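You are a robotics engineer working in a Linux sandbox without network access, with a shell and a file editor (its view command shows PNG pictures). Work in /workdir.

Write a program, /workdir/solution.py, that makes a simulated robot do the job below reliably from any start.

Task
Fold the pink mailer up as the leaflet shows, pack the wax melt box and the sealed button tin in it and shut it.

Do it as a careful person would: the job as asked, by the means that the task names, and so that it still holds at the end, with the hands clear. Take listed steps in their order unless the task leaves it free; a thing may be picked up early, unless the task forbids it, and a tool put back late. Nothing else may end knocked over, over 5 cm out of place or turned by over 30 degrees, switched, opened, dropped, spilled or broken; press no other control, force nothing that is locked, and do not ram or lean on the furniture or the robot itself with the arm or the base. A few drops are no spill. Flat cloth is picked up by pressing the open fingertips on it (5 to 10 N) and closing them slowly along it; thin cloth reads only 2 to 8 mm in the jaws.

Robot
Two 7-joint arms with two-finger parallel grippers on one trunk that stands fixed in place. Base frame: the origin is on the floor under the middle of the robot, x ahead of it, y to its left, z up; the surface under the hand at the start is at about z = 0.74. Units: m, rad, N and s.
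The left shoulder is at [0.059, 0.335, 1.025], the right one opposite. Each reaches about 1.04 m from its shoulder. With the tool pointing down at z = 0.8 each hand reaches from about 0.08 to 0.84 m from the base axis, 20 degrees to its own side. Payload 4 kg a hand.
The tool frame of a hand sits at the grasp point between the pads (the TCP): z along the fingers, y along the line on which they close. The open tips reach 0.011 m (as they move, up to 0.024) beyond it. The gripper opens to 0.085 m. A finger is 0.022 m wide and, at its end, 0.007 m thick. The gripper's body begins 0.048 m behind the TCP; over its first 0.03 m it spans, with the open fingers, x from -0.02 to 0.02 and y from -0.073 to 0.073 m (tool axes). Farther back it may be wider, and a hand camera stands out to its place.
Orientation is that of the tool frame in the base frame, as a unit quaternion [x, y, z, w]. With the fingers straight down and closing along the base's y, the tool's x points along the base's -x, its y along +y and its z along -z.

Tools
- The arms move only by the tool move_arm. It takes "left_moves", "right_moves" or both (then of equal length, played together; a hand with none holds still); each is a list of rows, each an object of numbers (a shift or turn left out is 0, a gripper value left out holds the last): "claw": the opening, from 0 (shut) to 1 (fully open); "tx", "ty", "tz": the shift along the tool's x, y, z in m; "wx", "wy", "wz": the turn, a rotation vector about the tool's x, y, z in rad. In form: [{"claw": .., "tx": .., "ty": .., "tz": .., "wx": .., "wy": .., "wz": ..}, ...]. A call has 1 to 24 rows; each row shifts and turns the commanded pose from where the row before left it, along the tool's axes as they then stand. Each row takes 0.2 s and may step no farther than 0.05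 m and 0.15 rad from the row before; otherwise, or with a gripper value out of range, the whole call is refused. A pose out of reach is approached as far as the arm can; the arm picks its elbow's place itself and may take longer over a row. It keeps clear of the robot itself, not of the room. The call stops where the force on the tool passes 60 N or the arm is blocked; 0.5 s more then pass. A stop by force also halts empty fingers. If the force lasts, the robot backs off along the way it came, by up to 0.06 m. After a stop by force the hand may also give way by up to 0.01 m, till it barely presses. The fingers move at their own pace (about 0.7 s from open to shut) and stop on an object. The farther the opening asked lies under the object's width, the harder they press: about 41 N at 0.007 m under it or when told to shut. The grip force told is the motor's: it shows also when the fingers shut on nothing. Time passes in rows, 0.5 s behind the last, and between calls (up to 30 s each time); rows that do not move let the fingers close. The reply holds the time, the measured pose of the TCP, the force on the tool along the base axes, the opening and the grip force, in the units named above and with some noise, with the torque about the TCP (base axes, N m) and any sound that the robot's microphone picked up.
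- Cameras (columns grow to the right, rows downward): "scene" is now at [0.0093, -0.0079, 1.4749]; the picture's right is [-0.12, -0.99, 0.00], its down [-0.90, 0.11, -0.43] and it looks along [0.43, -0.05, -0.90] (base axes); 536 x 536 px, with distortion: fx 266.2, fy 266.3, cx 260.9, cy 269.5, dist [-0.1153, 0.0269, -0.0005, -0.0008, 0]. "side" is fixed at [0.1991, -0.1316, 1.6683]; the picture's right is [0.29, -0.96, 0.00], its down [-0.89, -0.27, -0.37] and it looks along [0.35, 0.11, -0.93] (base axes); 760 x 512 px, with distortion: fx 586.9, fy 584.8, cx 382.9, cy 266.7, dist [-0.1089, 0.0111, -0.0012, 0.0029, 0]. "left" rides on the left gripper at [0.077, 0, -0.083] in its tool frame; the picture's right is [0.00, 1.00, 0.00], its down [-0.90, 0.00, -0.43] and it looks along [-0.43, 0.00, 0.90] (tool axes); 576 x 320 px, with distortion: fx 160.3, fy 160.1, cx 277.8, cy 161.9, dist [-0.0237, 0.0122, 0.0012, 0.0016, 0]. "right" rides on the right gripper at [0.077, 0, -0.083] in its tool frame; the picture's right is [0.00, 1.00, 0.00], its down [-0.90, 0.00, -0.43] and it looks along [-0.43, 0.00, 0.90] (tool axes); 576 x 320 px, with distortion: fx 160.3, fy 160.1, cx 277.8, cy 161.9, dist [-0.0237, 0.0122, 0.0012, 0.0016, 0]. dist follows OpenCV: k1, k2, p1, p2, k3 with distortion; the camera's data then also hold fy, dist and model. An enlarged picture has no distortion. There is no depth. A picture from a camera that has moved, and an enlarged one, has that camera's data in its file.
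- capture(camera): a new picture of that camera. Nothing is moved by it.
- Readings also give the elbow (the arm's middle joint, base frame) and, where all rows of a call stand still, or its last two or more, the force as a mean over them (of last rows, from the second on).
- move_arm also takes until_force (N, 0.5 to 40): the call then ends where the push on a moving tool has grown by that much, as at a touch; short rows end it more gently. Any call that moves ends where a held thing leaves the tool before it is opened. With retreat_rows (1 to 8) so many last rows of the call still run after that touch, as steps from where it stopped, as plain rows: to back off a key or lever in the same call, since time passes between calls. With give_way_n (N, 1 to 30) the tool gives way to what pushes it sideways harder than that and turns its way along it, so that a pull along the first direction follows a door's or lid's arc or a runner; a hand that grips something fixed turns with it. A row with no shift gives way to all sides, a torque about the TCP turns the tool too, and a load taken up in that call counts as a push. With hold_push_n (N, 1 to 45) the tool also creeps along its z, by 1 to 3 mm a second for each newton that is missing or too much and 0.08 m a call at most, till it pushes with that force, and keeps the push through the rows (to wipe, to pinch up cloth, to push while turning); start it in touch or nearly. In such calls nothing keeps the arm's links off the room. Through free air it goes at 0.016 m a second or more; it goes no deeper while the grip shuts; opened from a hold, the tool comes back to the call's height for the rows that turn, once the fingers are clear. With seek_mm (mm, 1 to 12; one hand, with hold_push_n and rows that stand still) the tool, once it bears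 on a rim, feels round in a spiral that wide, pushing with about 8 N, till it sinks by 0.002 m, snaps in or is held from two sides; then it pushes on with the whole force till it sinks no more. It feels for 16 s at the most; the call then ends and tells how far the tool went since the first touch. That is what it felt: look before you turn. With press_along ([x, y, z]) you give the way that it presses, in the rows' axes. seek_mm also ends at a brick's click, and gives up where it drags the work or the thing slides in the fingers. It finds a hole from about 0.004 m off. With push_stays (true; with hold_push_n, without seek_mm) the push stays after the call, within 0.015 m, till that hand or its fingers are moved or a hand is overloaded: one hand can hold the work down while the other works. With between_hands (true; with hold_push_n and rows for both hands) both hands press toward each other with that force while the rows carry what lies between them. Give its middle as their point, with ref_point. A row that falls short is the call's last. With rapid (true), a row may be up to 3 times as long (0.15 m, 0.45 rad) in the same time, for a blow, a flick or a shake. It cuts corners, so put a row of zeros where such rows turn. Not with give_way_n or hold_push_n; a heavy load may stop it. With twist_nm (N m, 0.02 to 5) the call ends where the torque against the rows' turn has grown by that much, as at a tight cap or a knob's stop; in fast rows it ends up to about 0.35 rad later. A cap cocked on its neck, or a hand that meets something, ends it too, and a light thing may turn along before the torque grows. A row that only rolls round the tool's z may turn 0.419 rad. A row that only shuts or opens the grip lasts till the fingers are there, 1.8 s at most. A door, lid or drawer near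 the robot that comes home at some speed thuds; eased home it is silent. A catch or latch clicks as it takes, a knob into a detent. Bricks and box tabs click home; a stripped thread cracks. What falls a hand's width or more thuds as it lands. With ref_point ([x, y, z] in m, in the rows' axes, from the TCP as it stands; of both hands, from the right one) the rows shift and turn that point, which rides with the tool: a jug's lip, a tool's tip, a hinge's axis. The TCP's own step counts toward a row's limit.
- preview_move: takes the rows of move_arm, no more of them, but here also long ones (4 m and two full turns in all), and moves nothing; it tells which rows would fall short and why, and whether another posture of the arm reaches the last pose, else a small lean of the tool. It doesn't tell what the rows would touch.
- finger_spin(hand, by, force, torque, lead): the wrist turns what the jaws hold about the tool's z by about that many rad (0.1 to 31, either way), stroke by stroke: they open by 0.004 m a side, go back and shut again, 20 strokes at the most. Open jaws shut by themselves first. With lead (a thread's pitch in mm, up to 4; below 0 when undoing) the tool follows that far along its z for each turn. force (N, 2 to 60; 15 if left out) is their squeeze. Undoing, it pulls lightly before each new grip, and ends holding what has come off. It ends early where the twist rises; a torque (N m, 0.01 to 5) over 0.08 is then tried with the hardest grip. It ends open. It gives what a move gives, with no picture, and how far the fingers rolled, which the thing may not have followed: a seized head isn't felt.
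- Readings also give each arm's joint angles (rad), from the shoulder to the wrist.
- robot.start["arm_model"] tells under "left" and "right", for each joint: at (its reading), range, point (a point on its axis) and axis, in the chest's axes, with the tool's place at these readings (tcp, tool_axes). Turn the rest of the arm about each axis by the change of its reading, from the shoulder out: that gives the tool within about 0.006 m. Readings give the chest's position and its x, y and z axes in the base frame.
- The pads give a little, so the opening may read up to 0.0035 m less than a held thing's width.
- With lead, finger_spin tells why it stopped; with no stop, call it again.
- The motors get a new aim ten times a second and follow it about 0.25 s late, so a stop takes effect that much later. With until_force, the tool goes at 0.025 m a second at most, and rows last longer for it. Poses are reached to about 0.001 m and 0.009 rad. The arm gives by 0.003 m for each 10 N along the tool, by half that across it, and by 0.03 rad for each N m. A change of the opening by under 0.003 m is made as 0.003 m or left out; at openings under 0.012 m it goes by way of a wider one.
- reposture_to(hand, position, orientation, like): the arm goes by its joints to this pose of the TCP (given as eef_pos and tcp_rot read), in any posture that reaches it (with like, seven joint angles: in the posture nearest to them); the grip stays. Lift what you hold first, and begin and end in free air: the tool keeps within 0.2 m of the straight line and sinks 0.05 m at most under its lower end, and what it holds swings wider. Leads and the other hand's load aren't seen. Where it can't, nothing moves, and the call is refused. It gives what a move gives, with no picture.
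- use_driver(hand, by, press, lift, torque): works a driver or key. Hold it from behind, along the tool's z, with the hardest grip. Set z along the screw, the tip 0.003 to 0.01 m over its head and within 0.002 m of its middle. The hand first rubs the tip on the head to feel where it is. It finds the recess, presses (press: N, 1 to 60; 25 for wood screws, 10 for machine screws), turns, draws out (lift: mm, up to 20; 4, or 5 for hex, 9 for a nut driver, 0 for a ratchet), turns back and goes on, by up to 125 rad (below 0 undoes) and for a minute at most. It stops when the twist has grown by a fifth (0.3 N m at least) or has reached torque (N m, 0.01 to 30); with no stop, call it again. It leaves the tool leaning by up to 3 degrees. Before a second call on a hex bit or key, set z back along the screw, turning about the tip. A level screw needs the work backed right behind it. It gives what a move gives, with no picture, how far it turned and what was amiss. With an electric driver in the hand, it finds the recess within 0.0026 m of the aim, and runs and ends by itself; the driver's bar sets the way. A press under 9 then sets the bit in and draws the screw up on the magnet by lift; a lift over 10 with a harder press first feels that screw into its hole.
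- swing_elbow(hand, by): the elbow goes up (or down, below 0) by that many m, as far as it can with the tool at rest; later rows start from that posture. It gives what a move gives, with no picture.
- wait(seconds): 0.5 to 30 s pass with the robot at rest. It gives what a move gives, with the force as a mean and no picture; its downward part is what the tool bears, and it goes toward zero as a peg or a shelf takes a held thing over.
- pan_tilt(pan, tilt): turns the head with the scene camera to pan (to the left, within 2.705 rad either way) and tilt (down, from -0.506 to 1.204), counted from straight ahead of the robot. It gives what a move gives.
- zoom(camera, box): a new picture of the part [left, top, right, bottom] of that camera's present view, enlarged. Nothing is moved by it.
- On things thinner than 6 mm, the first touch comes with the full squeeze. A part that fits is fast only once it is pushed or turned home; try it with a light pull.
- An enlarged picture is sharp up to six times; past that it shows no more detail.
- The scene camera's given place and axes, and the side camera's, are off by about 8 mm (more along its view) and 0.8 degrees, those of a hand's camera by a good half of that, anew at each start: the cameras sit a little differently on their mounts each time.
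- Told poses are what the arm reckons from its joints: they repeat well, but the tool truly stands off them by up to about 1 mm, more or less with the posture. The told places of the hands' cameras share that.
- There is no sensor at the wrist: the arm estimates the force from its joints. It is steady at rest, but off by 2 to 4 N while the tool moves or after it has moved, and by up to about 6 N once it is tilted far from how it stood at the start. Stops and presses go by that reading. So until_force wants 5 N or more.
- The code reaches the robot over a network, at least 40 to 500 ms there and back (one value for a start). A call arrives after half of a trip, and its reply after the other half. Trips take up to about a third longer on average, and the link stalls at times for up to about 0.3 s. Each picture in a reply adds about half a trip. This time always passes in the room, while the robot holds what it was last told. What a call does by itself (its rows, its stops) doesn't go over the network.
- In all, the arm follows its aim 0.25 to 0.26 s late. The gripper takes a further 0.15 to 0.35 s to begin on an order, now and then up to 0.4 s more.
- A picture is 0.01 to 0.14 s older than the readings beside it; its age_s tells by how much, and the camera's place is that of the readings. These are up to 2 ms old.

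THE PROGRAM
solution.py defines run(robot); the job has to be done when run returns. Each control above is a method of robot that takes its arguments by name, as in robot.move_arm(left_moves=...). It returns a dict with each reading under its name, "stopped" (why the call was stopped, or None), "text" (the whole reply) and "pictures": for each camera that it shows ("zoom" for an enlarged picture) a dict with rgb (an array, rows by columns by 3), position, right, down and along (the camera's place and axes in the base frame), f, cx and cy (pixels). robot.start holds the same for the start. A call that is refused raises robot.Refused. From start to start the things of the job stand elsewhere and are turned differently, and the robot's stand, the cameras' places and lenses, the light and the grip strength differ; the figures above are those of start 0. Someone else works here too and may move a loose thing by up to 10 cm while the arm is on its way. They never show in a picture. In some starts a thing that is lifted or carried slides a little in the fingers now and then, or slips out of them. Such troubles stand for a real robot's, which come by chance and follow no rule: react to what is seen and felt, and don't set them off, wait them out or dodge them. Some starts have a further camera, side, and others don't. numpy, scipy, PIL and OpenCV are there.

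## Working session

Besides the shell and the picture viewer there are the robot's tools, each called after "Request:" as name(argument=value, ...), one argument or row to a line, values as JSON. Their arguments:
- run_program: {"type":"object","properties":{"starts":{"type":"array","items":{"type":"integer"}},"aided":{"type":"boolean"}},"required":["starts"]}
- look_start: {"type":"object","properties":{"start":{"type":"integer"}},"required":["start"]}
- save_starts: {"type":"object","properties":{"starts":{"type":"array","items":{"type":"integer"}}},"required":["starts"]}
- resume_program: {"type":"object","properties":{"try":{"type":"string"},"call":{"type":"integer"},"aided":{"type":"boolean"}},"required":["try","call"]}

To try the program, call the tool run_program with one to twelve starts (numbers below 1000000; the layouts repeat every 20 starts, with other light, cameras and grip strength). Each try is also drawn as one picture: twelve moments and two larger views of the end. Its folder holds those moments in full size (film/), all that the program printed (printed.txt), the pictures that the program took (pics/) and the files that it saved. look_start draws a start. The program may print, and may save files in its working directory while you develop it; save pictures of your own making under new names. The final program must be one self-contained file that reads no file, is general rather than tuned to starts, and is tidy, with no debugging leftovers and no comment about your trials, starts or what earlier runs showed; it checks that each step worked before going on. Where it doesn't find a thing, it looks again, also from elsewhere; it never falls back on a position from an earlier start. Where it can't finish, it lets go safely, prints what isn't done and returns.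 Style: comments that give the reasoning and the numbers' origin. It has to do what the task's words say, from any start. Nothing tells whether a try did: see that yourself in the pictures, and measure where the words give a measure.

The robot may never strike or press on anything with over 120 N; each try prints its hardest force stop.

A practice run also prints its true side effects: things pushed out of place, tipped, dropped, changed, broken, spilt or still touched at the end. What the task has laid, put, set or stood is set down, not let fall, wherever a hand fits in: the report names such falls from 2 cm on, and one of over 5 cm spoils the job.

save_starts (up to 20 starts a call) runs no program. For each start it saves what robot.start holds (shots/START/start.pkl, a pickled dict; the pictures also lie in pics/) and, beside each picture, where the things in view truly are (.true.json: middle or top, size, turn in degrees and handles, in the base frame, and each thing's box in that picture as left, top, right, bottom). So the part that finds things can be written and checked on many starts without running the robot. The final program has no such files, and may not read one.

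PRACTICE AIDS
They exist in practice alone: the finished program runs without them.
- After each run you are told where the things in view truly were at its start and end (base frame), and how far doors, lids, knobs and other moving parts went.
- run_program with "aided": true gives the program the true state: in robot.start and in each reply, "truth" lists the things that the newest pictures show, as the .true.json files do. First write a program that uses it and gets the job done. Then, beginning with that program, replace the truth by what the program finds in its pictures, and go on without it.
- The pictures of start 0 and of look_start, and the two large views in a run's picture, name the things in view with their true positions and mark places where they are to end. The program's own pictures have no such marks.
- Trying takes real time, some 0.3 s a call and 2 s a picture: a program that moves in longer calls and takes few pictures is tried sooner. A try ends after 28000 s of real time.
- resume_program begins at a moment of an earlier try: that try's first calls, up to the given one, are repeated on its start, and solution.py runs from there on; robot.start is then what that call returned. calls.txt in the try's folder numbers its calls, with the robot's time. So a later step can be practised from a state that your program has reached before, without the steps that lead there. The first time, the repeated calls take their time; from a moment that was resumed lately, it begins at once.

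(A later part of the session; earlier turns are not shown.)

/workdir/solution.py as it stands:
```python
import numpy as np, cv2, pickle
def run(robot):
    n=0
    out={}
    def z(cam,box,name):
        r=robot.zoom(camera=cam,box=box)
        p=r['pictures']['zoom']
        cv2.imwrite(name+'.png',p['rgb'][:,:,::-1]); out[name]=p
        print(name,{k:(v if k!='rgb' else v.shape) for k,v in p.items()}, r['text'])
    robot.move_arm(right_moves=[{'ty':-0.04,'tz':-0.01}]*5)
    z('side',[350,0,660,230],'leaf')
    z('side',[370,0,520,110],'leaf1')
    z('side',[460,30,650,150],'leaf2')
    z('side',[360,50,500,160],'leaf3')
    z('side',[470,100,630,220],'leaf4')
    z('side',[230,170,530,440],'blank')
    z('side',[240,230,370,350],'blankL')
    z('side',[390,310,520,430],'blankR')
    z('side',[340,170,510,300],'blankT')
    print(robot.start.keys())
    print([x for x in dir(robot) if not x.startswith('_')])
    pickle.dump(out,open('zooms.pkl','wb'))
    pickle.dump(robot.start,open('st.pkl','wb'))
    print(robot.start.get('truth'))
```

```bash
cd /workdir; ls -R runs/002_start0 | head -60; head -c 2500 runs/002_start0/printed.txt; cat runs/002_start0/calls.txt
```

```text
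runs/002_start0:
blank.png
blankL.png
blankR.png
blankT.png
calls.txt
film
film.png
leaf.png
leaf1.png
leaf2.png
leaf3.png
leaf4.png
pics
printed.txt
solution.py
st.pkl
zooms.pkl

runs/002_start0/film:
00_0s.png
01_0s.png
02_0s.png
03_5s.png
04_5s.png
05_5s.png
06_5s.png
07_5s.png
08_5s.png
09_7s.png
10_7s.png
11_7s.png

runs/002_start0/pics:
000_left.json
000_left.png
000_right.json
000_right.png
000_scene.json
000_scene.png
000_side.json
000_side.png
002_zoom.json
002_zoom.png
003_zoom.json
003_zoom.png
004_zoom.json
004_zoom.png
005_zoom.json
005_zoom.png
006_zoom.json
006_zoom.png
007_zoom.json
007_zoom.png
009_zoom.json
009_zoom.png
010_zoom.json
010_zoom.png
011_zoom.json
011_zoom.png
leaf {'position': array([ 0.1991, -0.1316,  1.6683]), 'right': array([ 0.2894, -0.9572,  0.    ]), 'down': array([-0.8908, -0.2693, -0.3661]), 'along': array([ 0.3504,  0.1059, -0.9306]), 'f': 1233.8, 'cx': 111.6, 'cy': 588.3, 'age_s': 0.116, 'rgb': (511, 760, 3)} 2.10 times; it has an f, cx and cy of its own
leaf1 {'position': array([ 0.1991, -0.1316,  1.6683]), 'right': array([ 0.2894, -0.9572,  0.    ]), 'down': array([-0.8908, -0.2693, -0.3661]), 'along': array([ 0.3504,  0.1059, -0.9306]), 'f': 2576.6, 'cx': 101.4, 'cy': 1206.3, 'age_s': 0.104, 'rgb': (511, 760, 3)} 4.39 times; it has an f, cx and cy of its own
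leaf2 {'position': array([ 0.1991, -0.1316,  1.6683]), 'right': array([ 0.2894, -0.9572,  0.    ]), 'down': array([-0.8908, -0.2693, -0.3661]), 'along': array([ 0.3504,  0.1059, -0.9306]), 'f': 2235.3, 'cx': -294.7, 'cy': 949.0, 'age_s': 0.123, 'rgb': (511, 760, 3)} 3.81 times; it has an f, cx and cy of its own
leaf3 {'position': array([ 0.1991, -0.1316,  1.6683]), 'right': array([ 0.2894, -0.9572,  0.    ]), 'down': array([-0.8908, -0.2693, -0.3661]), 'along': array([ 0.3504,  0.1059, -0.9306]), 'f': 2636.4, 'cx': 165.7, 'cy': 993.6, 'age_s': 0.122, 'rgb': (511, 760, 3)} 4.49 times; it has an f, cx and cy of its own
leaf4 {'position': array([ 0.1991, -0.1316,  1.6683]), 'right': array([ 0.2894, -0.9572,  0.    ]), 'down': array([-0.8908, -0.2693, -0.3661]), 'along': array([ 0.3504,  0.1059, -0.9306]), 'f': 2407.2, 'cx': -318.2, 'cy': 703.4, 'age_s': 0.134, 'rgb': (511, 760, 3)} 4.10 times; it has an f, cx and cy of its own
blank {'position': array([ 0.1991, -0.1316,  1.6683]), 'right': array([ 0.2894, -0.9572,  0.    ]), 'down': array([-0.8908, -0.2693, -0.3661]), 'along': array([ 0.3504,  0.1059, -0.9306]), 'f': 1087.9, 'cx': 386.4, 'cy': 181.8, 'age_s': 0.129, 'rgb': (511, 760, 3)} 1.85 times; it has an f, cx and cy of its own
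blankL {'position': array([ 0.1991, -0.1316,  1.6683]), 'right': array([ 0.2894, -0.9572,  0.    ]), 'down': array([-0.8908, -0.2693, -0.3661]), 'along': array([ 0.3504,  0.1059, -0.9306]), 'f': 2464.8, 'cx': 710.6, 'cy': 155.8, 'age_s': 0.118, 'rgb': (511, 760, 3)} 4.20 times; it has an f, cx and cy of its own
blankR {'position': array([ 0.1991, -0.1316,  1.6683]), 'right': array([ 0.2894, -0.9572,  0.    ]), 'down': array([-0.8908, -0.2693, -0.3661]), 'along': array([ 0.3504,  0.1059, -0.9306]), 'f': 2441.1, 'cx': 76.8, 'cy': -181.0, 'age_s': 0.13, 'rgb': (511, 760, 3)} 4.16 times; it has an f, cx and cy of its own
b1 2.4 s move_arm
2 2.8 s zoom
3 3.3 s zoom
4 3.9 s zoom
5 4.3 s zoom
6 4.8 s zoom
7 5.4 s zoom
8 5.8 s zoom
9 6.3 s zoom
10 6.8 s zoom
```

View /workdir/runs/002_start0/leaf.png

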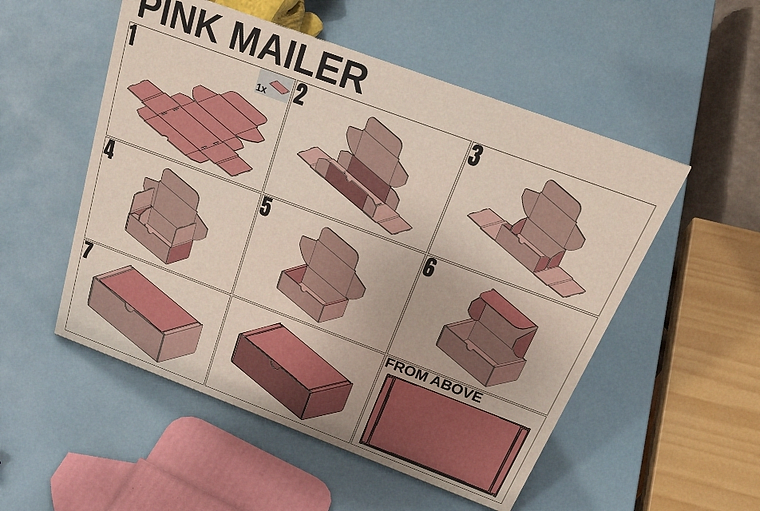

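View /workdir/runs/002_start0/leaf1.png

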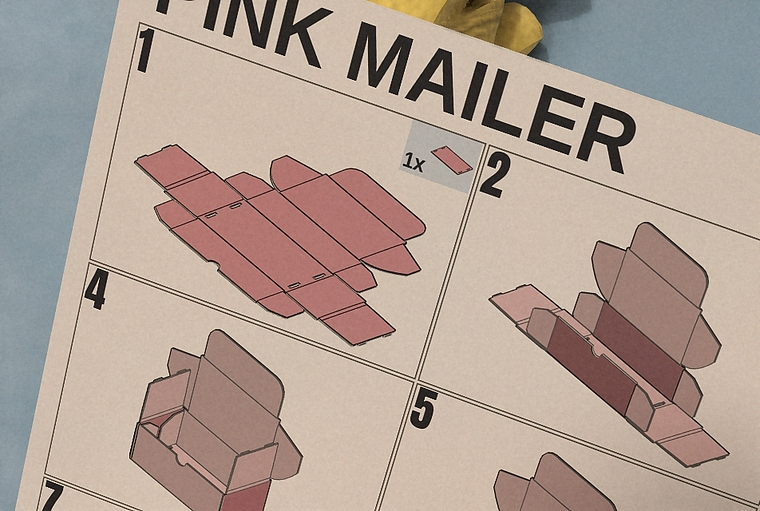

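View /workdir/runs/002_start0/leaf4.png

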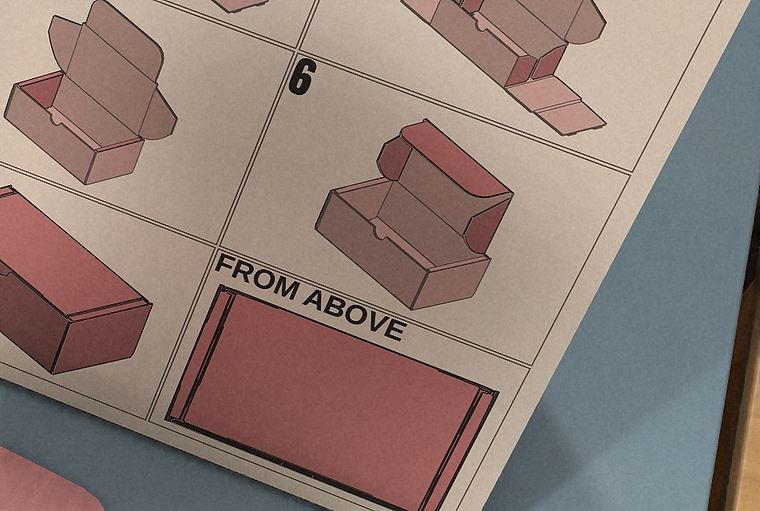

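View /workdir/runs/002_start0/blank.png

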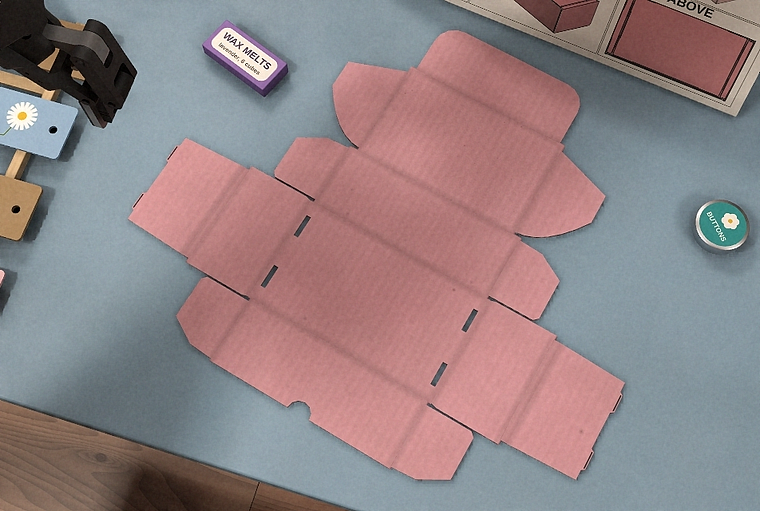

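View /workdir/runs/002_start0/blankL.png

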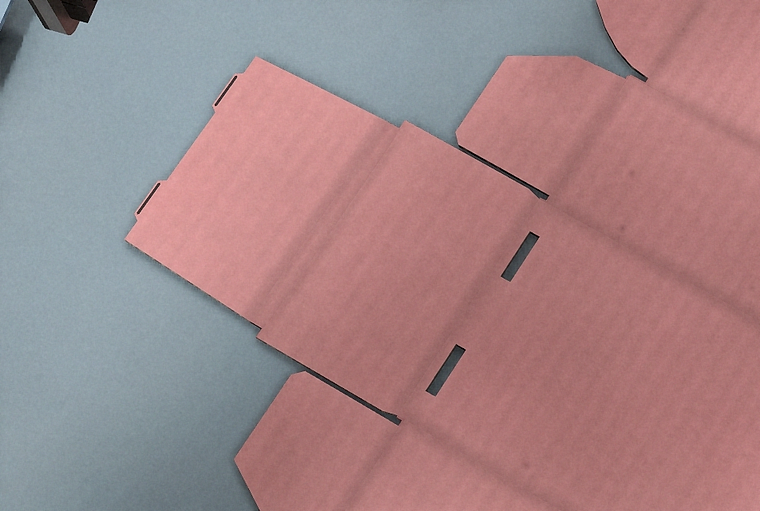

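```bash
cd /workdir; cat > dev/geo.py <<'E'
import pickle,json,glob
import numpy as np, cv2, collections
acc=collections.defaultdict(lambda: collections.defaultdict(list))
for s in range(20):
    th={}
    for f in glob.glob(f'shots/{s}/pics/*.true.json'):
        for t in json.load(open(f))['things']: th[t['name']]=t
    m=th['pink mailer']
    # yaw from hinge centres
    a=np.radians(m['yaw'])
    ex=np.array([np.cos(a),np.sin(a),0]); ey=np.array([-np.sin(a),np.cos(a),0])
    c=np.array(m['centre'])
    for n,t in th.items():
        if not n.startswith('pink mailer '): continue
        for k in ['centre','pivot','handles','top']:
            if k in t:
                p=np.array(t[k]).reshape(-1,3)[0]-c
                acc[n][k].append([p@ex,p@ey,p[2]])
        if 'axis' in t: acc[n]['axis'].append([np.array(t['axis'])@ex,np.array(t['axis'])@ey,0])
for n in sorted(acc):
    print(n,len(acc[n].get('centre',[])),{k:np.round(np.mean(v,0)*1000,1).tolist() for k,v in acc[n].items()})
E
python3 dev/geo.py
cat > dev/rect.py <<'E'
import pickle,numpy as np,cv2
Z=pickle.load(open('runs/002_start0/zooms.pkl','rb'))
a=np.radians(-104); ex=np.array([np.cos(a),np.sin(a),0]); ey=np.array([-np.sin(a),np.cos(a),0]); c=np.array([0.445,-0.039,0.743])
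S=3000
u,v=np.meshgrid(np.arange(-0.26,0.26,1/S),np.arange(0.32,-0.15,-1/S))
P=c+u[...,None]*ex+v[...,None]*ey
out=None
for n in ['blank','blankL','blankR','blankT']:
    p=Z[n]; d=P-p['position']
    x=(d@p['right']/(d@p['along'])*p['f']+p['cx']).astype('f4'); y=(d@p['down']/(d@p['along'])*p['f']+p['cy']).astype('f4')
    im=cv2.remap(p['rgb'],x,y,cv2.INTER_CUBIC)
    m=(x>2)&(x<757)&(y>2)&(y<508)
    if out is None: out=im
    else: out[m]=im[m]
cv2.imwrite('dev/rect.png',out[:,:,::-1])
E
python3 dev/rect.py
```

```text
pink mailer back wall 8 {'centre': [-0.1, 85.2, 0.0], 'pivot': [-0.1, 52.6, 0.0], 'axis': [999.0, -0.5, 0.0]}
pink mailer front wall 7 {'centre': [-0.3, -85.0, 0.0], 'pivot': [-0.5, -52.7, 0.0], 'axis': [-997.9, 1.3, 0.0]}
pink mailer inside 0 {'top': [0.0, 4.1, 2.0]}
pink mailer left back ear 15 {'centre': [-112.9, 83.5, 0.0], 'pivot': [-89.8, 85.7, 0.0], 'handles': [-130.4, 79.9, 0.0], 'axis': [0.7, 998.8, 0.0]}
pink mailer left front ear 6 {'centre': [-113.0, -83.5, 0.0], 'pivot': [-89.9, -85.6, 0.0], 'handles': [-130.1, -79.8, 0.0], 'axis': [-0.5, 998.3, 0.0]}
pink mailer left inner wall 16 {'centre': [-197.2, -0.3, 0.0], 'pivot': [-165.1, -0.1, 0.0], 'handles': [-221.4, -0.2, 0.0], 'axis': [-1.4, 1000.0, 0.0]}
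pink mailer left lid wing 13 {'centre': [-105.6, 168.3, 0.0], 'pivot': [-81.8, 166.9, 0.0], 'handles': [-129.7, 178.4, 0.0], 'axis': [2.2, 998.6, 0.0]}
pink mailer left outer wall 16 {'centre': [-126.0, -0.0, 0.0], 'pivot': [-93.3, -0.1, 0.0], 'axis': [-1.1, 999.0, 0.0]}
pink mailer left wall top 18 {'centre': [-161.9, -0.1, 0.0], 'pivot': [-158.4, -0.1, 0.0], 'axis': [-1.4, 999.3, 0.0]}
pink mailer lid 11 {'centre': [0.1, 168.3, 0.0], 'pivot': [0.2, 117.6, 0.0], 'axis': [998.3, -2.2, 0.0]}
pink mailer right back ear 16 {'centre': [113.0, 83.7, 0.0], 'pivot': [90.0, 85.8, 0.0], 'handles': [130.5, 79.6, 0.0], 'axis': [-0.2, -998.5, 0.0]}
pink mailer right front ear 10 {'centre': [112.9, -83.8, 0.0], 'pivot': [89.8, -86.0, 0.0], 'handles': [130.2, -80.2, 0.0], 'axis': [-2.3, -998.1, 0.0]}
pink mailer right inner wall 18 {'centre': [197.1, -0.0, 0.0], 'pivot': [165.0, -0.0, 0.0], 'handles': [221.4, -0.1, 0.0], 'axis': [-0.0, -999.1, 0.0]}
pink mailer right lid wing 14 {'centre': [105.8, 168.4, 0.0], 'pivot': [82.1, 166.8, 0.0], 'handles': [129.9, 178.2, 0.0], 'axis': [0.1, -998.7, 0.0]}
pink mailer right outer wall 17 {'centre': [125.9, -0.0, 0.0], 'pivot': [93.3, -0.0, 0.0], 'axis': [-0.0, -998.8, 0.0]}
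pink mailer right wall top 17 {'centre': [161.9, -0.0, 0.0], 'pivot': [158.3, -0.0, 0.0], 'axis': [-0.0, -998.8, 0.0]}
pink mailer tuck flap 5 {'centre': [0.8, 247.7, 0.0], 'pivot': [0.6, 218.9, 0.0], 'handles': [0.8, 269.0, 0.0], 'axis': [996.3, -3.2, 0.0]}
```

View /workdir/dev/rect.png

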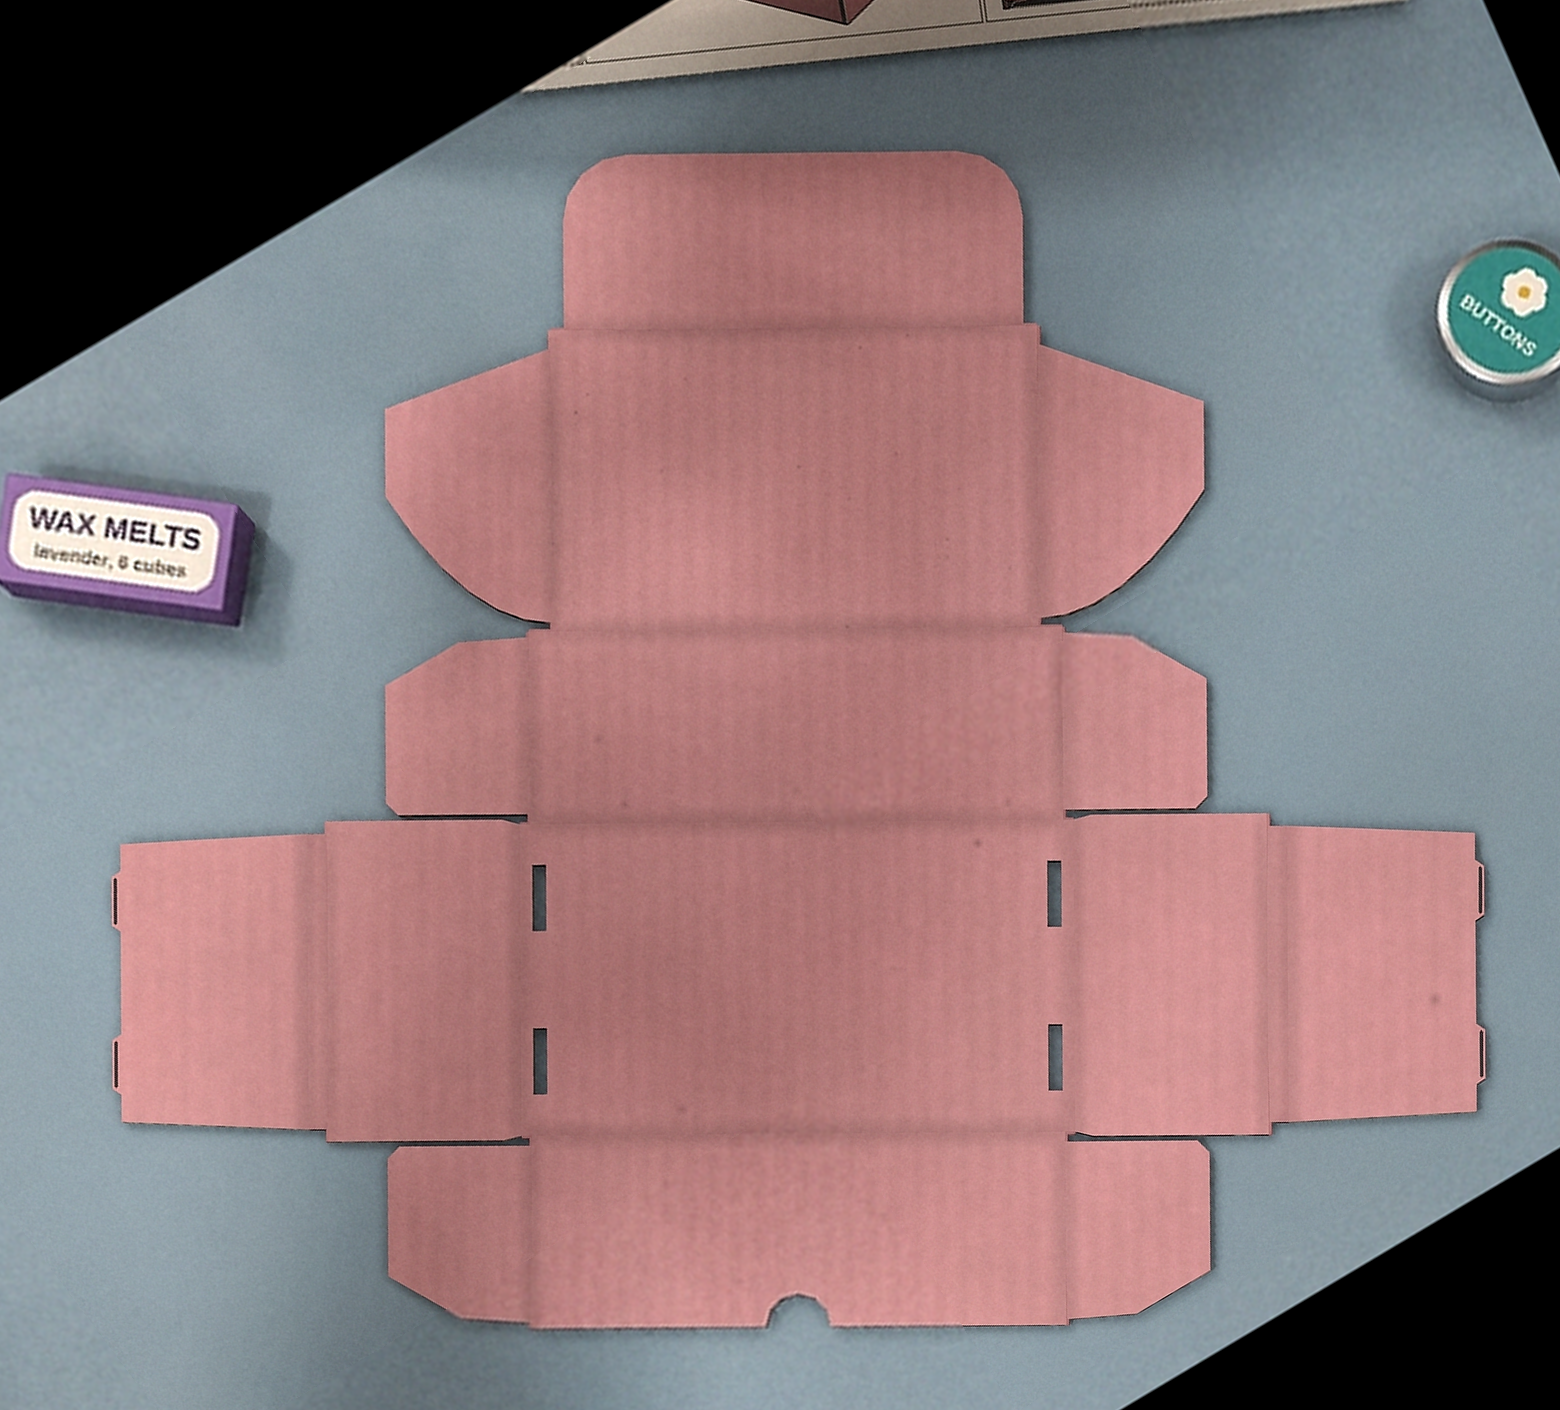

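```bash
cd /workdir; python3 -c "import mujoco" ; python3 -c "import matplotlib"; python3 -c "import scipy,cv2,numpy;print(scipy.__version__,cv2.__version__,numpy.__version__)"; which gcc g++ cc
cat > dev/lib0.py <<'E'
import numpy as np, cv2, pickle, time
from scipy.spatial.transform import Rotation as Rot
np.set_printoptions(precision=1,suppress=True,linewidth=200)
rad=np.radians
def unit(v):
    v=np.asarray(v,float); return v/np.linalg.norm(v)
def rv(v): return Rot.from_rotvec(v).as_matrix()
def Rx(d): return rv([rad(d),0,0])
def Ry(d): return rv([0,rad(d),0])
def Rz(d): return rv([0,0,rad(d)])
def tipext(w):
    return 0.011+np.sqrt(0.0575**2-(w/2-0.0056)**2)-0.044
def down(cam_deg):
    """tool down, camera side (tool +x) pointing at azimuth cam_deg"""
    return Rz(cam_deg)@np.diag([1.,-1,-1])
class Bot:
    def __init__(s,robot):
        s.r=robot; s.last=robot.start; s.n=0
        s.cmd={h:s.meas(h) for h in ('left','right')}
        s.claw={h:float(np.clip(s.last[h+'_opening']/0.085,0,1)) for h in ('left','right')}
        s.truth={}; s.upd(robot.start)
        s.O=np.zeros(3); s.M=np.eye(3)
    def upd(s,r):
        s.fresh=[]
        for t in r.get('truth') or []:
            s.truth[t['name'].replace('pink mailer ','')]=t; s.fresh.append(t['name'].replace('pink mailer ',''))
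    def meas(s,h):
        return np.array(s.last[h+'_eef_pos'],float),Rot.from_quat(s.last[h+'_tcp_rot']).as_matrix()
    def frame_from_truth(s):
        m=s.truth['pink mailer']; s.O=np.array([m['centre'][0],m['centre'][1],0.74]); s.M=Rz(m['yaw'])
    def W(s,p): return s.O+s.M@(np.asarray(p,float)/1000)
    def L(s,p): return s.M.T@(np.asarray(p,float)-s.O)*1000
    def pose(s,h,p,R,off=(0,0,0),w=None):
        """tip point (plus off, mm in tool axes) at mailer-frame p (mm), R in mailer frame"""
        Rw=s.M@R
        w=s.claw[h]*0.085 if w is None else w
        return s.W(p)-Rw@(np.array([0,0,tipext(w)])+np.array(off)/1000),Rw
    def tip(s,h,off=(0,0,0)):
        p,R=s.meas(h); return s.L(p+R@(np.array([0,0,tipext(s.last[h+'_opening'])])+np.array(off)/1000))
    def force(s,h): return s.M.T@np.array(s.last[h+'_ft_force'])
    def go(s,left=None,right=None,step=0.04,turn=0.13,claw={},sync=False,tail=0,**kw):
        paths={h:(p if isinstance(p,list) else [p]) for h,p in (('left',left),('right',right)) if p is not None}
        rows={h:[] for h in paths}
        cur={h:(s.meas(h) if sync else s.cmd[h]) for h in paths}
        for i in range(max(len(p) for p in paths.values())):
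            tg={h:p[min(i,len(p)-1)] for h,p in paths.items()}
            n=1
            for h in paths:
                n=max(n,int(np.ceil(np.linalg.norm(tg[h][0]-cur[h][0])/step)),int(np.ceil(Rot.from_matrix(cur[h][1].T@tg[h][1]).magnitude()/turn)))
            for h in paths:
                p,R=cur[h]; w=Rot.from_matrix(R.T@tg[h][1]).as_rotvec()/n; d=(tg[h][0]-p)/n
                for k in range(n):
                    t=R.T@d; R=R@rv(w)
                    rows[h].append(dict(tx=t[0],ty=t[1],tz=t[2],wx=w[0],wy=w[1],wz=w[2]))
                cur[h]=tg[h]
        for h in paths:
            rows[h]+=[dict(tx=0.) for _ in range(tail)]
            rows[h]=[{k:float(v) for k,v in r.items()} for r in rows[h]]
            if h in claw: rows[h][0]['claw']=claw[h]; s.claw[h]=claw[h]
        N=len(next(iter(rows.values())))
        for i in range(0,N,24):
            r=s.r.move_arm(**{h+'_moves':rows[h][i:i+24] for h in rows},**kw); s.n+=1
            s.last=r; s.upd(r)
            if r['stopped']:
                print('  STOP',r['stopped']); break
        for h in paths:
            s.cmd[h]=s.meas(h) if (r['stopped'] or 'hold_push_n' in kw) else cur[h]
        extra=[l for l in r['text'].split('\n') if not l.startswith(('time_s','left_','right_','chest','head'))]
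        if extra: print('  >>',' | '.join(extra)[:400])
        return r
    def rep(s,tag=''):
        o=f'[{s.n}] {tag}'
        for h in ('left','right'):
            e=s.M.T@(s.meas(h)[0]-s.cmd[h][0])*1000
            o+=f" {h[0]}: tip{s.tip(h)} err{e} F{s.force(h)}"
        print(o)
    def look(s,name=None,cams=('side',),box=None):
        for c in cams:
            r=s.r.capture(camera=c) if box is None else s.r.zoom(camera=c,box=box); s.n+=1
            s.upd(r)
            if name: cv2.imwrite(f'{name}_{c}.png',r['pictures'][c if box is None else 'zoom']['rgb'][:,:,::-1])
        s.state()
    def state(s):
        m=s.truth['pink mailer']
        print('   mailer',s.L(m['centre']),m['yaw'],m.get('tilt'),{k:s.truth[k]['now'] for k in sorted(s.fresh) if abs(s.truth[k].get('now',0))>0.5})
    def grip(s,**k):
        return s.go(**{h:s.cmd[h] for h in k},claw=k)
E
cat > dev/e1.py <<'E'
def run(robot):
    b=Bot(robot); b.frame_from_truth()
    RL=Ry(-30)@down(-90); RR=Ry(15)@down(-90)
    b.claw={'left':0,'right':0}
    r=b.go(left=b.pose('left',[-70,0,40],RL),right=b.pose('right',[50,-135,40],RR),claw={'left':0,'right':0})
    print(r['text'],r.keys(),r['pictures'].keys())
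    b.rep('above')
    b.go(left=b.pose('left',[-70,0,12],RL)); b.rep()
    r=b.go(left=b.pose('left',[-70,0,0],RL),until_force=5); b.rep('touch')
    r=b.go(left=b.cmd['left'],hold_push_n=12,push_stays=True,tail=4); b.rep('hold')
    b.go(right=b.pose('right',[50,-135,10],RR)); b.rep()
    b.go(right=b.pose('right',[50,-135,-4],RR),until_force=5,step=0.001); b.rep('touch R')
    z=b.tip('right')[2]+0.7
    b.go(right=b.pose('right',[50,-135,z],RR)); b.rep('up')
    b.look('a',('side',),[240,200,520,440])
    for y in (-131,-130,-129,-128,-127):
        b.go(right=b.pose('right',[50,y,z],RR),tail=2); b.rep(f'y{y}')
    for dz in (3,8,15):
        b.go(right=b.pose('right',[50,-127+(65-np.sqrt(65**2-dz**2)),z+dz],RR),step=0.002); b.rep(f'dz{dz}')
    b.look('b',('side',),[240,200,520,440])
    b.look('b',('scene','left','right'))
E
cat dev/lib0.py dev/e1.py > solution.py
```

```text
1.16.1 4.12.0 2.3.5Traceback (most recent call last):
  File "<string>", line 1, in <module>
    import matplotlib
ModuleNotFoundError: No module named 'matplotlib'
which: no gcc in (/usr/local/sbin:/usr/local/bin:/usr/sbin:/usr/bin:/sbin:/bin)
which: no g++ in (/usr/local/sbin:/usr/local/bin:/usr/sbin:/usr/bin:/sbin:/bin)
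which: no cc in (/usr/local/sbin:/usr/local/bin:/usr/sbin:/usr/bin:/sbin:/bin)
```

Request:
run_program(
  starts=[0],
  aided=true,
)

```text
start 0: the program ran to its end; ended at 27 s after 20 calls; force stops 0; side effects: order box is still touched; picture: runs/003_start0/film.png
truly, at the start (base frame, m): pink mailer middle [0.445, -0.039, 0.741], turned -104.0 degrees; wax melt box middle [0.638, 0.145, 0.748], turned -112.0 degrees; pink mailer inside top [0.449, -0.04, 0.743], turned -104.0 degrees; sealed button tin middle [0.599, -0.323, 0.748], turned -141.0 degrees; pink mailer right back ear middle [0.5, -0.168, 0.741], turned to 0.0 degrees (shut 90.0, open 0.0); pink mailer right inner wall middle [0.399, -0.231, 0.741], turned to 0.0 degrees (shut 90.0, open 0.0); pink mailer right wall top middle [0.407, -0.196, 0.741], turned to 0.0 degrees (shut 90.0, open 0.0); pink mailer right outer wall middle [0.416, -0.161, 0.741], turned to -0.0 degrees (shut 90.0, open 0.0); pink mailer right lid wing middle [0.584, -0.181, 0.741], turned to 0.0 degrees (shut 90.0, open 0.0); pink mailer right front ear middle [0.338, -0.129, 0.741], turned to -0.0 degrees (shut 90.0, open 0.0); pink mailer back wall middle [0.528, -0.059, 0.741], turned to -0.0 degrees (shut 90.0, open 0.0); pink mailer left inner wall middle [0.492, 0.153, 0.741], turned to 0.0 degrees (shut 90.0, open 0.0); pink mailer left wall top middle [0.484, 0.118, 0.741], turned to 0.0 degrees (shut 90.0, open 0.0); pink mailer left front ear middle [0.391, 0.091, 0.741], turned to -0.0 degrees (shut 90.0, open 0.0); pink mailer lid middle [0.609, -0.079, 0.741], turned to -0.0 degrees (shut 90.0, open 0.0); pink mailer left outer wall middle [0.475, 0.084, 0.741], turned to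 -0.0 degrees (shut 90.0, open 0.0)
truly, at the end (base frame, m): pink mailer middle [0.446, -0.04, 0.741], turned -103.0 degrees; wax melt box middle [0.638, 0.145, 0.748], turned -112.0 degrees; pink mailer inside top [0.45, -0.041, 0.743], turned -103.0 degrees; sealed button tin middle [0.599, -0.323, 0.748], turned -141.0 degrees; pink mailer left outer wall middle [0.475, 0.082, 0.742], turned to 0.0 degrees (shut 90.0, open 0.0); pink mailer front wall middle [0.364, -0.021, 0.742], turned to 0.2 degrees (shut 90.0, open 0.0); pink mailer right front ear middle [0.338, -0.131, 0.742], turned to 0.0 degrees (shut 90.0, open 0.0); pink mailer left wall top middle [0.484, 0.117, 0.742], turned to -0.0 degrees (shut 90.0, open 0.0); pink mailer left front ear middle [0.391, 0.089, 0.742], turned to 0.0 degrees (shut 90.0, open 0.0); pink mailer left back ear middle [0.554, 0.05, 0.742], turned to 0.0 degrees (shut 90.0, open 0.0); pink mailer left inner wall middle [0.492, 0.151, 0.742], turned to -0.0 degrees (shut 90.0, open 0.0); pink mailer back wall middle [0.529, -0.06, 0.741], turned to 0.0 degrees (shut 90.0, open 0.0); pink mailer right outer wall middle [0.417, -0.163, 0.741], turned to -0.0 degrees (shut 90.0, open 0.0); pink mailer right wall top middle [0.408, -0.198, 0.741], turned to 0.0 degrees (shut 90.0, open 0.0); pink mailer left lid wing middle [0.634, 0.023, 0.742], turned to 0.0 degrees (shut 90.0, open 0.0); pink mailer lid middle [0.61, -0.08, 0.741], turned to -0.0 degrees (shut 90.0, open 0.0)
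truly, parts that move: pink mailer right back ear turns from 90 (shut) to 0 (open) degrees: 0 at the start, 0 to 0 on the way, 0 at the end; pink mailer right inner wall turns from 90 (shut) to 0 (open) degrees: 0 at the start, 0 to 0 on the way, 0 at the end; pink mailer right wall top turns from 90 (shut) to 0 (open) degrees: 0 at the start, 0 to 0 on the way, 0 at the end; pink mailer right outer wall turns from 90 (shut) to 0 (open) degrees: -0 at the start, -0 to -0 on the way, -0 at the end; pink mailer right lid wing turns from 90 (shut) to 0 (open) degrees: 0 at the start, 0 to 0 on the way, 0 at the end; pink mailer right front ear turns from 90 (shut) to 0 (open) degrees: -0 at the start, -0 to -0 on the way, 0 at the end; pink mailer back wall turns from 90 (shut) to 0 (open) degrees: -0 at the start, -0 to -0 on the way, 0 at the end; pink mailer left inner wall turns from 90 (shut) to 0 (open) degrees: 0 at the start, 0 to 0 on the way, -0 at the end
pped in row 12 (right hand): the force on the tool changed by as much as was asked; the commanded pose now lies on the row's line, as far along as the tool got
  >> right joints allow a turn about the tool's z of: [6.283, -2.269] | stopped in row 12 (right hand): the force on the tool changed by as much as was asked; the commanded pose now lies on the row's line, as far along as the tool got
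[6] touch R l: tip[-69.    0.6   3.5] err[0.2 0.  0. ] F[-3.5 -1.7 11.4] r: tip[  49.7 -136.     0.8] err[0. 0. 0.] F[-0.7  1.9  1.7]
  >> right joints allow a turn about the tool's z of: [6.283, -2.269]
[7] up l: tip[-68.9   0.7   3.5] err[0.3 0.1 0. ] F[-3.7 -1.6 11.5] r: tip[  50.5 -134.8    0.9] err[ 0.4  0.3 -0.6] F[-0.9  1.5  0.6]
   mailer [0.7 1.2 1. ] -104.0 0 {}
  >> right joints allow a turn about the tool's z of: [6.283, -2.269]
[9] y-131 l: tip[-68.9   0.8   3.5] err[0.3 0.2 0. ] F[-3.7 -1.4 11.5] r: tip[  50.  -130.9    1. ] err[-0.1  0.2 -0.5] F[-1.3  1.   1.6]
  >> right joints allow a turn about the tool's z of: [6.283, -2.269]
[10] y-130 l: tip[-68.9   0.8   3.5] err[0.3 0.2 0. ] F[-3.5 -1.5 11.4] r: tip[  49.8 -129.7    1. ] err[-0.3  0.4 -0.5] F[-1.5  1.3  1.4]
  >> right joints allow a turn about the tool's z of: [6.283, -2.269]
[11] y-129 l: tip[-68.8   0.8   3.5] err[0.4 0.2 0. ] F[-3.5 -1.5 11.4] r: tip[  50.1 -128.8    1.3] err[ 0.   0.3 -0.2] F[-1.5  1.6  1.2]
  >> right joints allow a turn about the tool's z of: [6.283, -2.269]
[12] y-128 l: tip[-68.8   0.8   3.5] err[0.4 0.2 0. ] F[-3.3 -1.5 11.3] r: tip[  50.  -127.9    1.4] err[-0.1  0.2 -0.1] F[-2.   1.3  0.8]
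  >> right joints allow a turn about the tool's z of: [6.283, -2.269]
[13] y-127 l: tip[-68.8   0.8   3.5] err[0.4 0.2 0. ] F[-3.4 -1.5 11.3] r: tip[  50.1 -126.9    1.3] err[-0.   0.1 -0.2] F[-2.5  1.   0.5]
  >> right joints allow a turn about the tool's z of: [6.283, -3.84]
[14] dz3 l: tip[-68.7   0.8   3.5] err[0.5 0.2 0. ] F[-3.2 -1.4 11.4] r: tip[  50.3 -126.6    4.8] err[0.3 0.5 0.3] F[-2.4  2.3  0.5]
  >> right joints allow a turn about the tool's z of: [6.283, -3.84]
[15] dz8 l: tip[-68.7   0.8   3.5] err[0.5 0.2 0. ] F[-3.2 -1.3 11.2] r: tip[  49.7 -125.8    9.5] err[-0.3  0.8  0. ] F[-2.1  2.2  0.6]
  >> right joints allow a turn about the tool's z of: [6.283, -2.269]
[16] dz15 l: tip[-68.6   0.9   3.7] err[0.5 0.3 0.2] F[-3.2 -1.3 11.2] r: tip[  50.1 -124.7   16.6] err[0.1 0.6 0.1] F[-1.6  0.3  0.6]
   mailer [0.7 1.2 1. ] -103.0 0 {}
   mailer [0.7 1.2 1. ] -103.0 0 {}
```

```bash
cd /workdir; python3 -c "import mujoco; print(mujoco.__version__)"; head -c 3500 runs/003_start0/printed.txt; cat runs/003_start0/calls.txt
```

```text
3.10.0
  >> left joints allow a turn about the tool's z of: [1.047, -6.283] | right joints allow a turn about the tool's z of: [6.283, -2.269]
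time_s: 2.7
left_eef_pos: [0.4648, 0.0408, 0.8007]
left_tcp_rot: [0.117, 0.959, -0.257, -0.031]
left_ft_force: [0.3, -1.4, -1.1]
left_torque: [0.05, 0.17, 0.12]
left_opening: 0.0
left_finger_force: 32.7
left_joint angles: [-0.237, 0.997, -0.908, 1.775, 0.379, 0.574, 2.721]
left_elbow: [0.399, 0.4199, 1.2579]
right_eef_pos: [0.3004, -0.0611, 0.8039]
right_tcp_rot: [0.121, 0.984, 0.128, 0.014]
right_ft_force: [2.3, 0.7, 0.3]
right_torque: [0.13, 0.25, 0.1]
right_opening: 0.0
right_finger_force: 33.1
right_joint angles: [0.358, 0.524, -0.459, 2.325, 0.564, 0.145, 1.609]
right_elbow: [0.257, -0.2631, 1.3911]
left joints allow a turn about the tool's z of: [1.047, -6.283]
right joints allow a turn about the tool's z of: [6.283, -2.269]
chest position: [-0.0, 0.0001, 1.0249]
chest axes: [[1.0, 0.0, 0.0], [0.0, 1.0, 0.0], [0.0, 0.0, 1.0]]
head pan, tilt: [-0.12, 1.126] dict_keys(['stopped', 'text', 'time_s', 'left_eef_pos', 'left_tcp_rot', 'left_ft_force', 'left_torque', 'left_opening', 'left_finger_force', 'left_joint angles', 'left_elbow', 'right_eef_pos', 'right_tcp_rot', 'right_ft_force', 'right_torque', 'right_opening', 'right_finger_force', 'right_joint angles', 'right_elbow', "left joints allow a turn about the tool's z of", "right joints allow a turn about the tool's z of", 'chest position', 'chest axes', 'head pan, tilt', 'truth', 'pictures']) dict_keys([])
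[1] above l: tip[-70.1  -0.1  39.7] err[-0.1 -0.1 -0.3] F[ 1.3  0.6 -1.1] r: tip[  50.2 -135.    40.5] err[0.2 0.  0.5] F[-1.2  2.1  0.3]
  >> left joints allow a turn about the tool's z of: [0.873, -6.283]
[2]  l: tip[-70.4  -0.4  11.7] err[-0.4 -0.5 -0.3] F[-0.3  1.1 -1.5] r: tip[  50.3 -135.1   40.5] err[ 0.2 -0.1  0.5] F[-1.1  1.8  0.2]
  STOP stopped in row 1 (left hand): the force on the tool changed by as much as was asked; the commanded pose now lies on the row's line, as far along as the tool got
  >> left joints allow a turn about the tool's z of: [0.873, -6.283] | stopped in row 1 (left hand): the force on the tool changed by as much as was asked; the commanded pose now lies on the row's line, as far along as the tool got
[3] touch l: tip[-70.1   0.2   4.4] err[0. 0. 0.] F[1.  1.2 0.8] r: tip[  50.3 -135.1   40.5] err[ 0.2 -0.1  0.5] F[-1.2  1.8  0.3]
  >> left joints allow a turn about the tool's z of: [0.873, -6.283]
[4] hold l: tip[-69.2   0.6   3.5] err[0. 0. 0.] F[-4.  -1.9 11.6] r: tip[  50.3 -135.2   40.5] err[ 0.2 -0.2  0.5] F[-1.3  1.8  0.4]
  >> right joints allow a turn about the tool's z of: [6.283, -3.84]
[5]  l: tip[-69.    0.6   3.5] err[0.2 0.  0. ] F[-4.  -1.9 11.5] r: tip[  51.  -135.2   10.6] err[ 0.9 -0.1  0.6] F[-1.4  1.  -0.2]
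  STOP stopped in row 12 (right hand): the force on the tool changed by as much as was asked; the commanded pose now lies on the row's line, as far along as the tool got
  >> right joints allow a turn about the tool's z of: [6.283, -2.269] | stopped in row 12 (right hand): the force on the tool changed by as much as was asked; the commanded pose now lies on the row's line, as far along as the tool got
[6] touch R l: tip[-69.    0.6   3.5] err[0.2 0.  0. ] F[-3.5 -1.7 11.4] r: tip[  49.7 -136.     0.8] err[0. 0. 0.] F[-0.7  1.9  1.7]
  >> right joints allow a turn about the tool's z of: [6.283, -2.269]
[7] up l: tip[-68.9   0.7   3.5] err[0.3 0.1 0. ] F[-3.7 -1.6 11.5] r: tip[  50.5 -134.8    01 2.7 s move_arm
2 3.7 s move_arm
3 5.3 s move_arm
4 7.2 s move_arm
5 8.4 s move_arm
6 11.7 s move_arm
7 12.8 s move_arm
8 13.1 s zoom
9 14.7 s move_arm
10 16.1 s move_arm
11 17.6 s move_arm
12 19.0 s move_arm
13 20.5 s move_arm
14 21.8 s move_arm
15 23.2 s move_arm
16 24.9 s move_arm
17 25.2 s zoom
18 25.8 s capture
19 26.3 s capture
20 26.8 s capture
```

View /workdir/runs/003_start0/film.png

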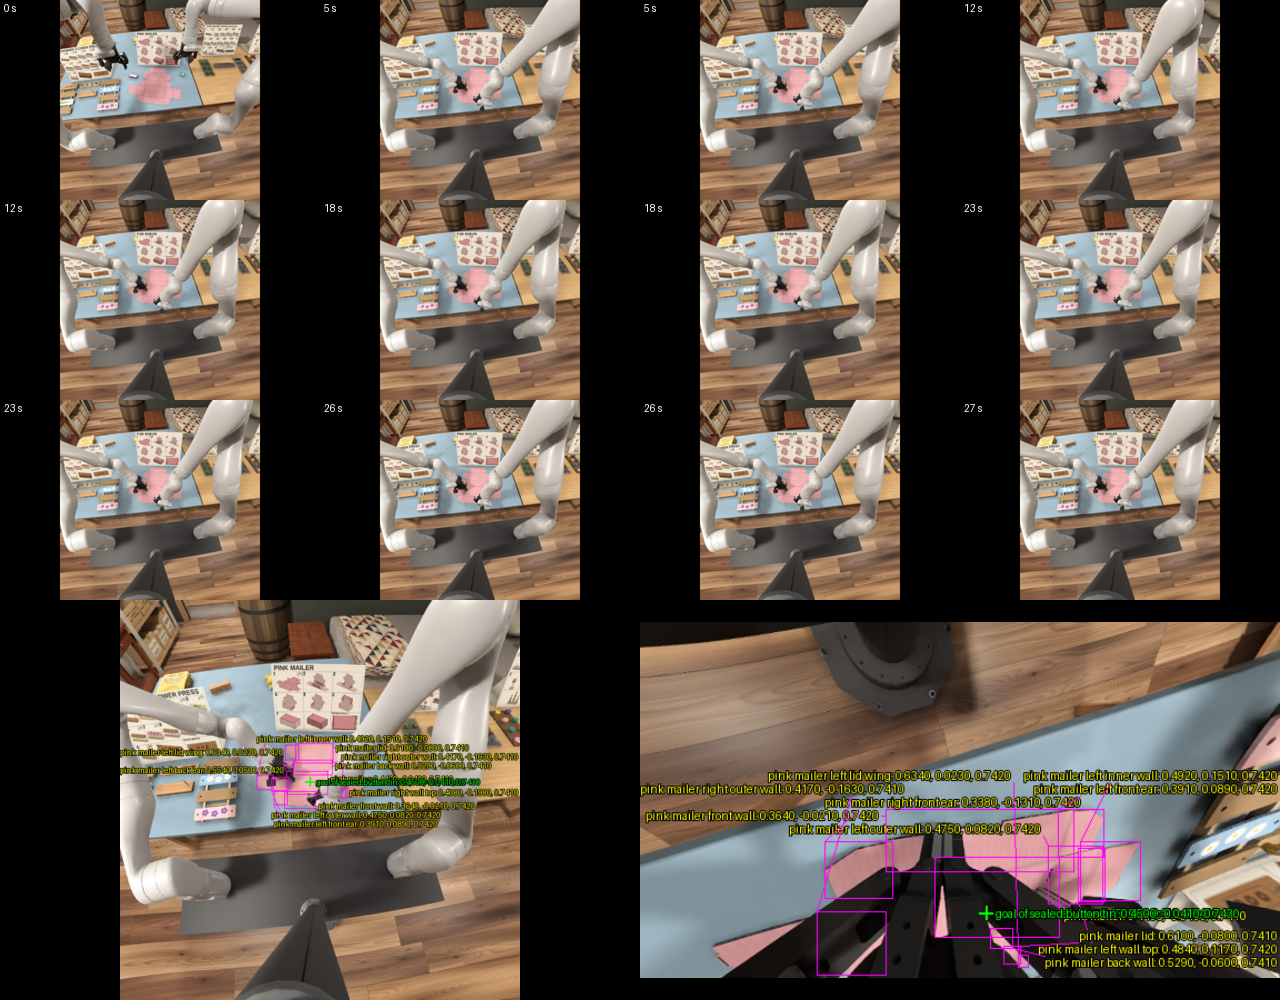

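```bash
cd /workdir; sed -i "s/('time_s','left_','right_','chest','head')/('time_s','left','right','chest','head','stopped in')/; s/print('  STOP',r\['stopped'\])/print('  STOP',r['stopped'][:90])/" dev/lib0.py
cat > dev/e1.py <<'E'
def run(robot):
    b=Bot(robot); b.frame_from_truth()
    RL=Ry(-30)@down(0); RR=Ry(15)@down(-90)
    b.claw={'left':0.6,'right':0}
    b.go(left=b.pose('left',[-70,0,140],Ry(-15)@down(-90)),right=b.pose('right',[50,-135,40],RR),claw=dict(b.claw))
    b.go(left=b.pose('left',[-65,10,40],RL))
    b.rep('above')
    b.go(left=b.pose('left',[-65,10,14],RL)); b.rep()
    r=b.go(left=b.pose('left',[-65,10,0],RL),until_force=5); b.rep('touch')
    r=b.go(left=b.cmd['left'],hold_push_n=20,push_stays=True,tail=4); b.rep('hold')
    b.go(right=b.pose('right',[30,-135,10],RR)); b.rep()
    b.go(right=b.pose('right',[30,-135,-4],RR),until_force=5,step=0.001); b.rep('touch R')
    z=b.tip('right')[2]+0.7
    b.go(right=b.pose('right',[30,-135,z],RR)); b.rep('up')
    b.look('a',('side',),[240,200,520,440])
    for y in (-130,-129,-128,-127,-126):
        b.go(right=b.pose('right',[30,y,z],RR),tail=2); b.rep(f'y{y}')
    for dz in (2,4,8,15):
        b.go(right=b.pose('right',[30,-126+(65-np.sqrt(65**2-dz**2)),z+dz],RR),step=0.002); b.rep(f'dz{dz}')
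    b.look('b',('side',),[240,200,520,440])
    b.look('b',('left','right'))
E
cat dev/lib0.py dev/e1.py > solution.py
```

```text
(no output)
```

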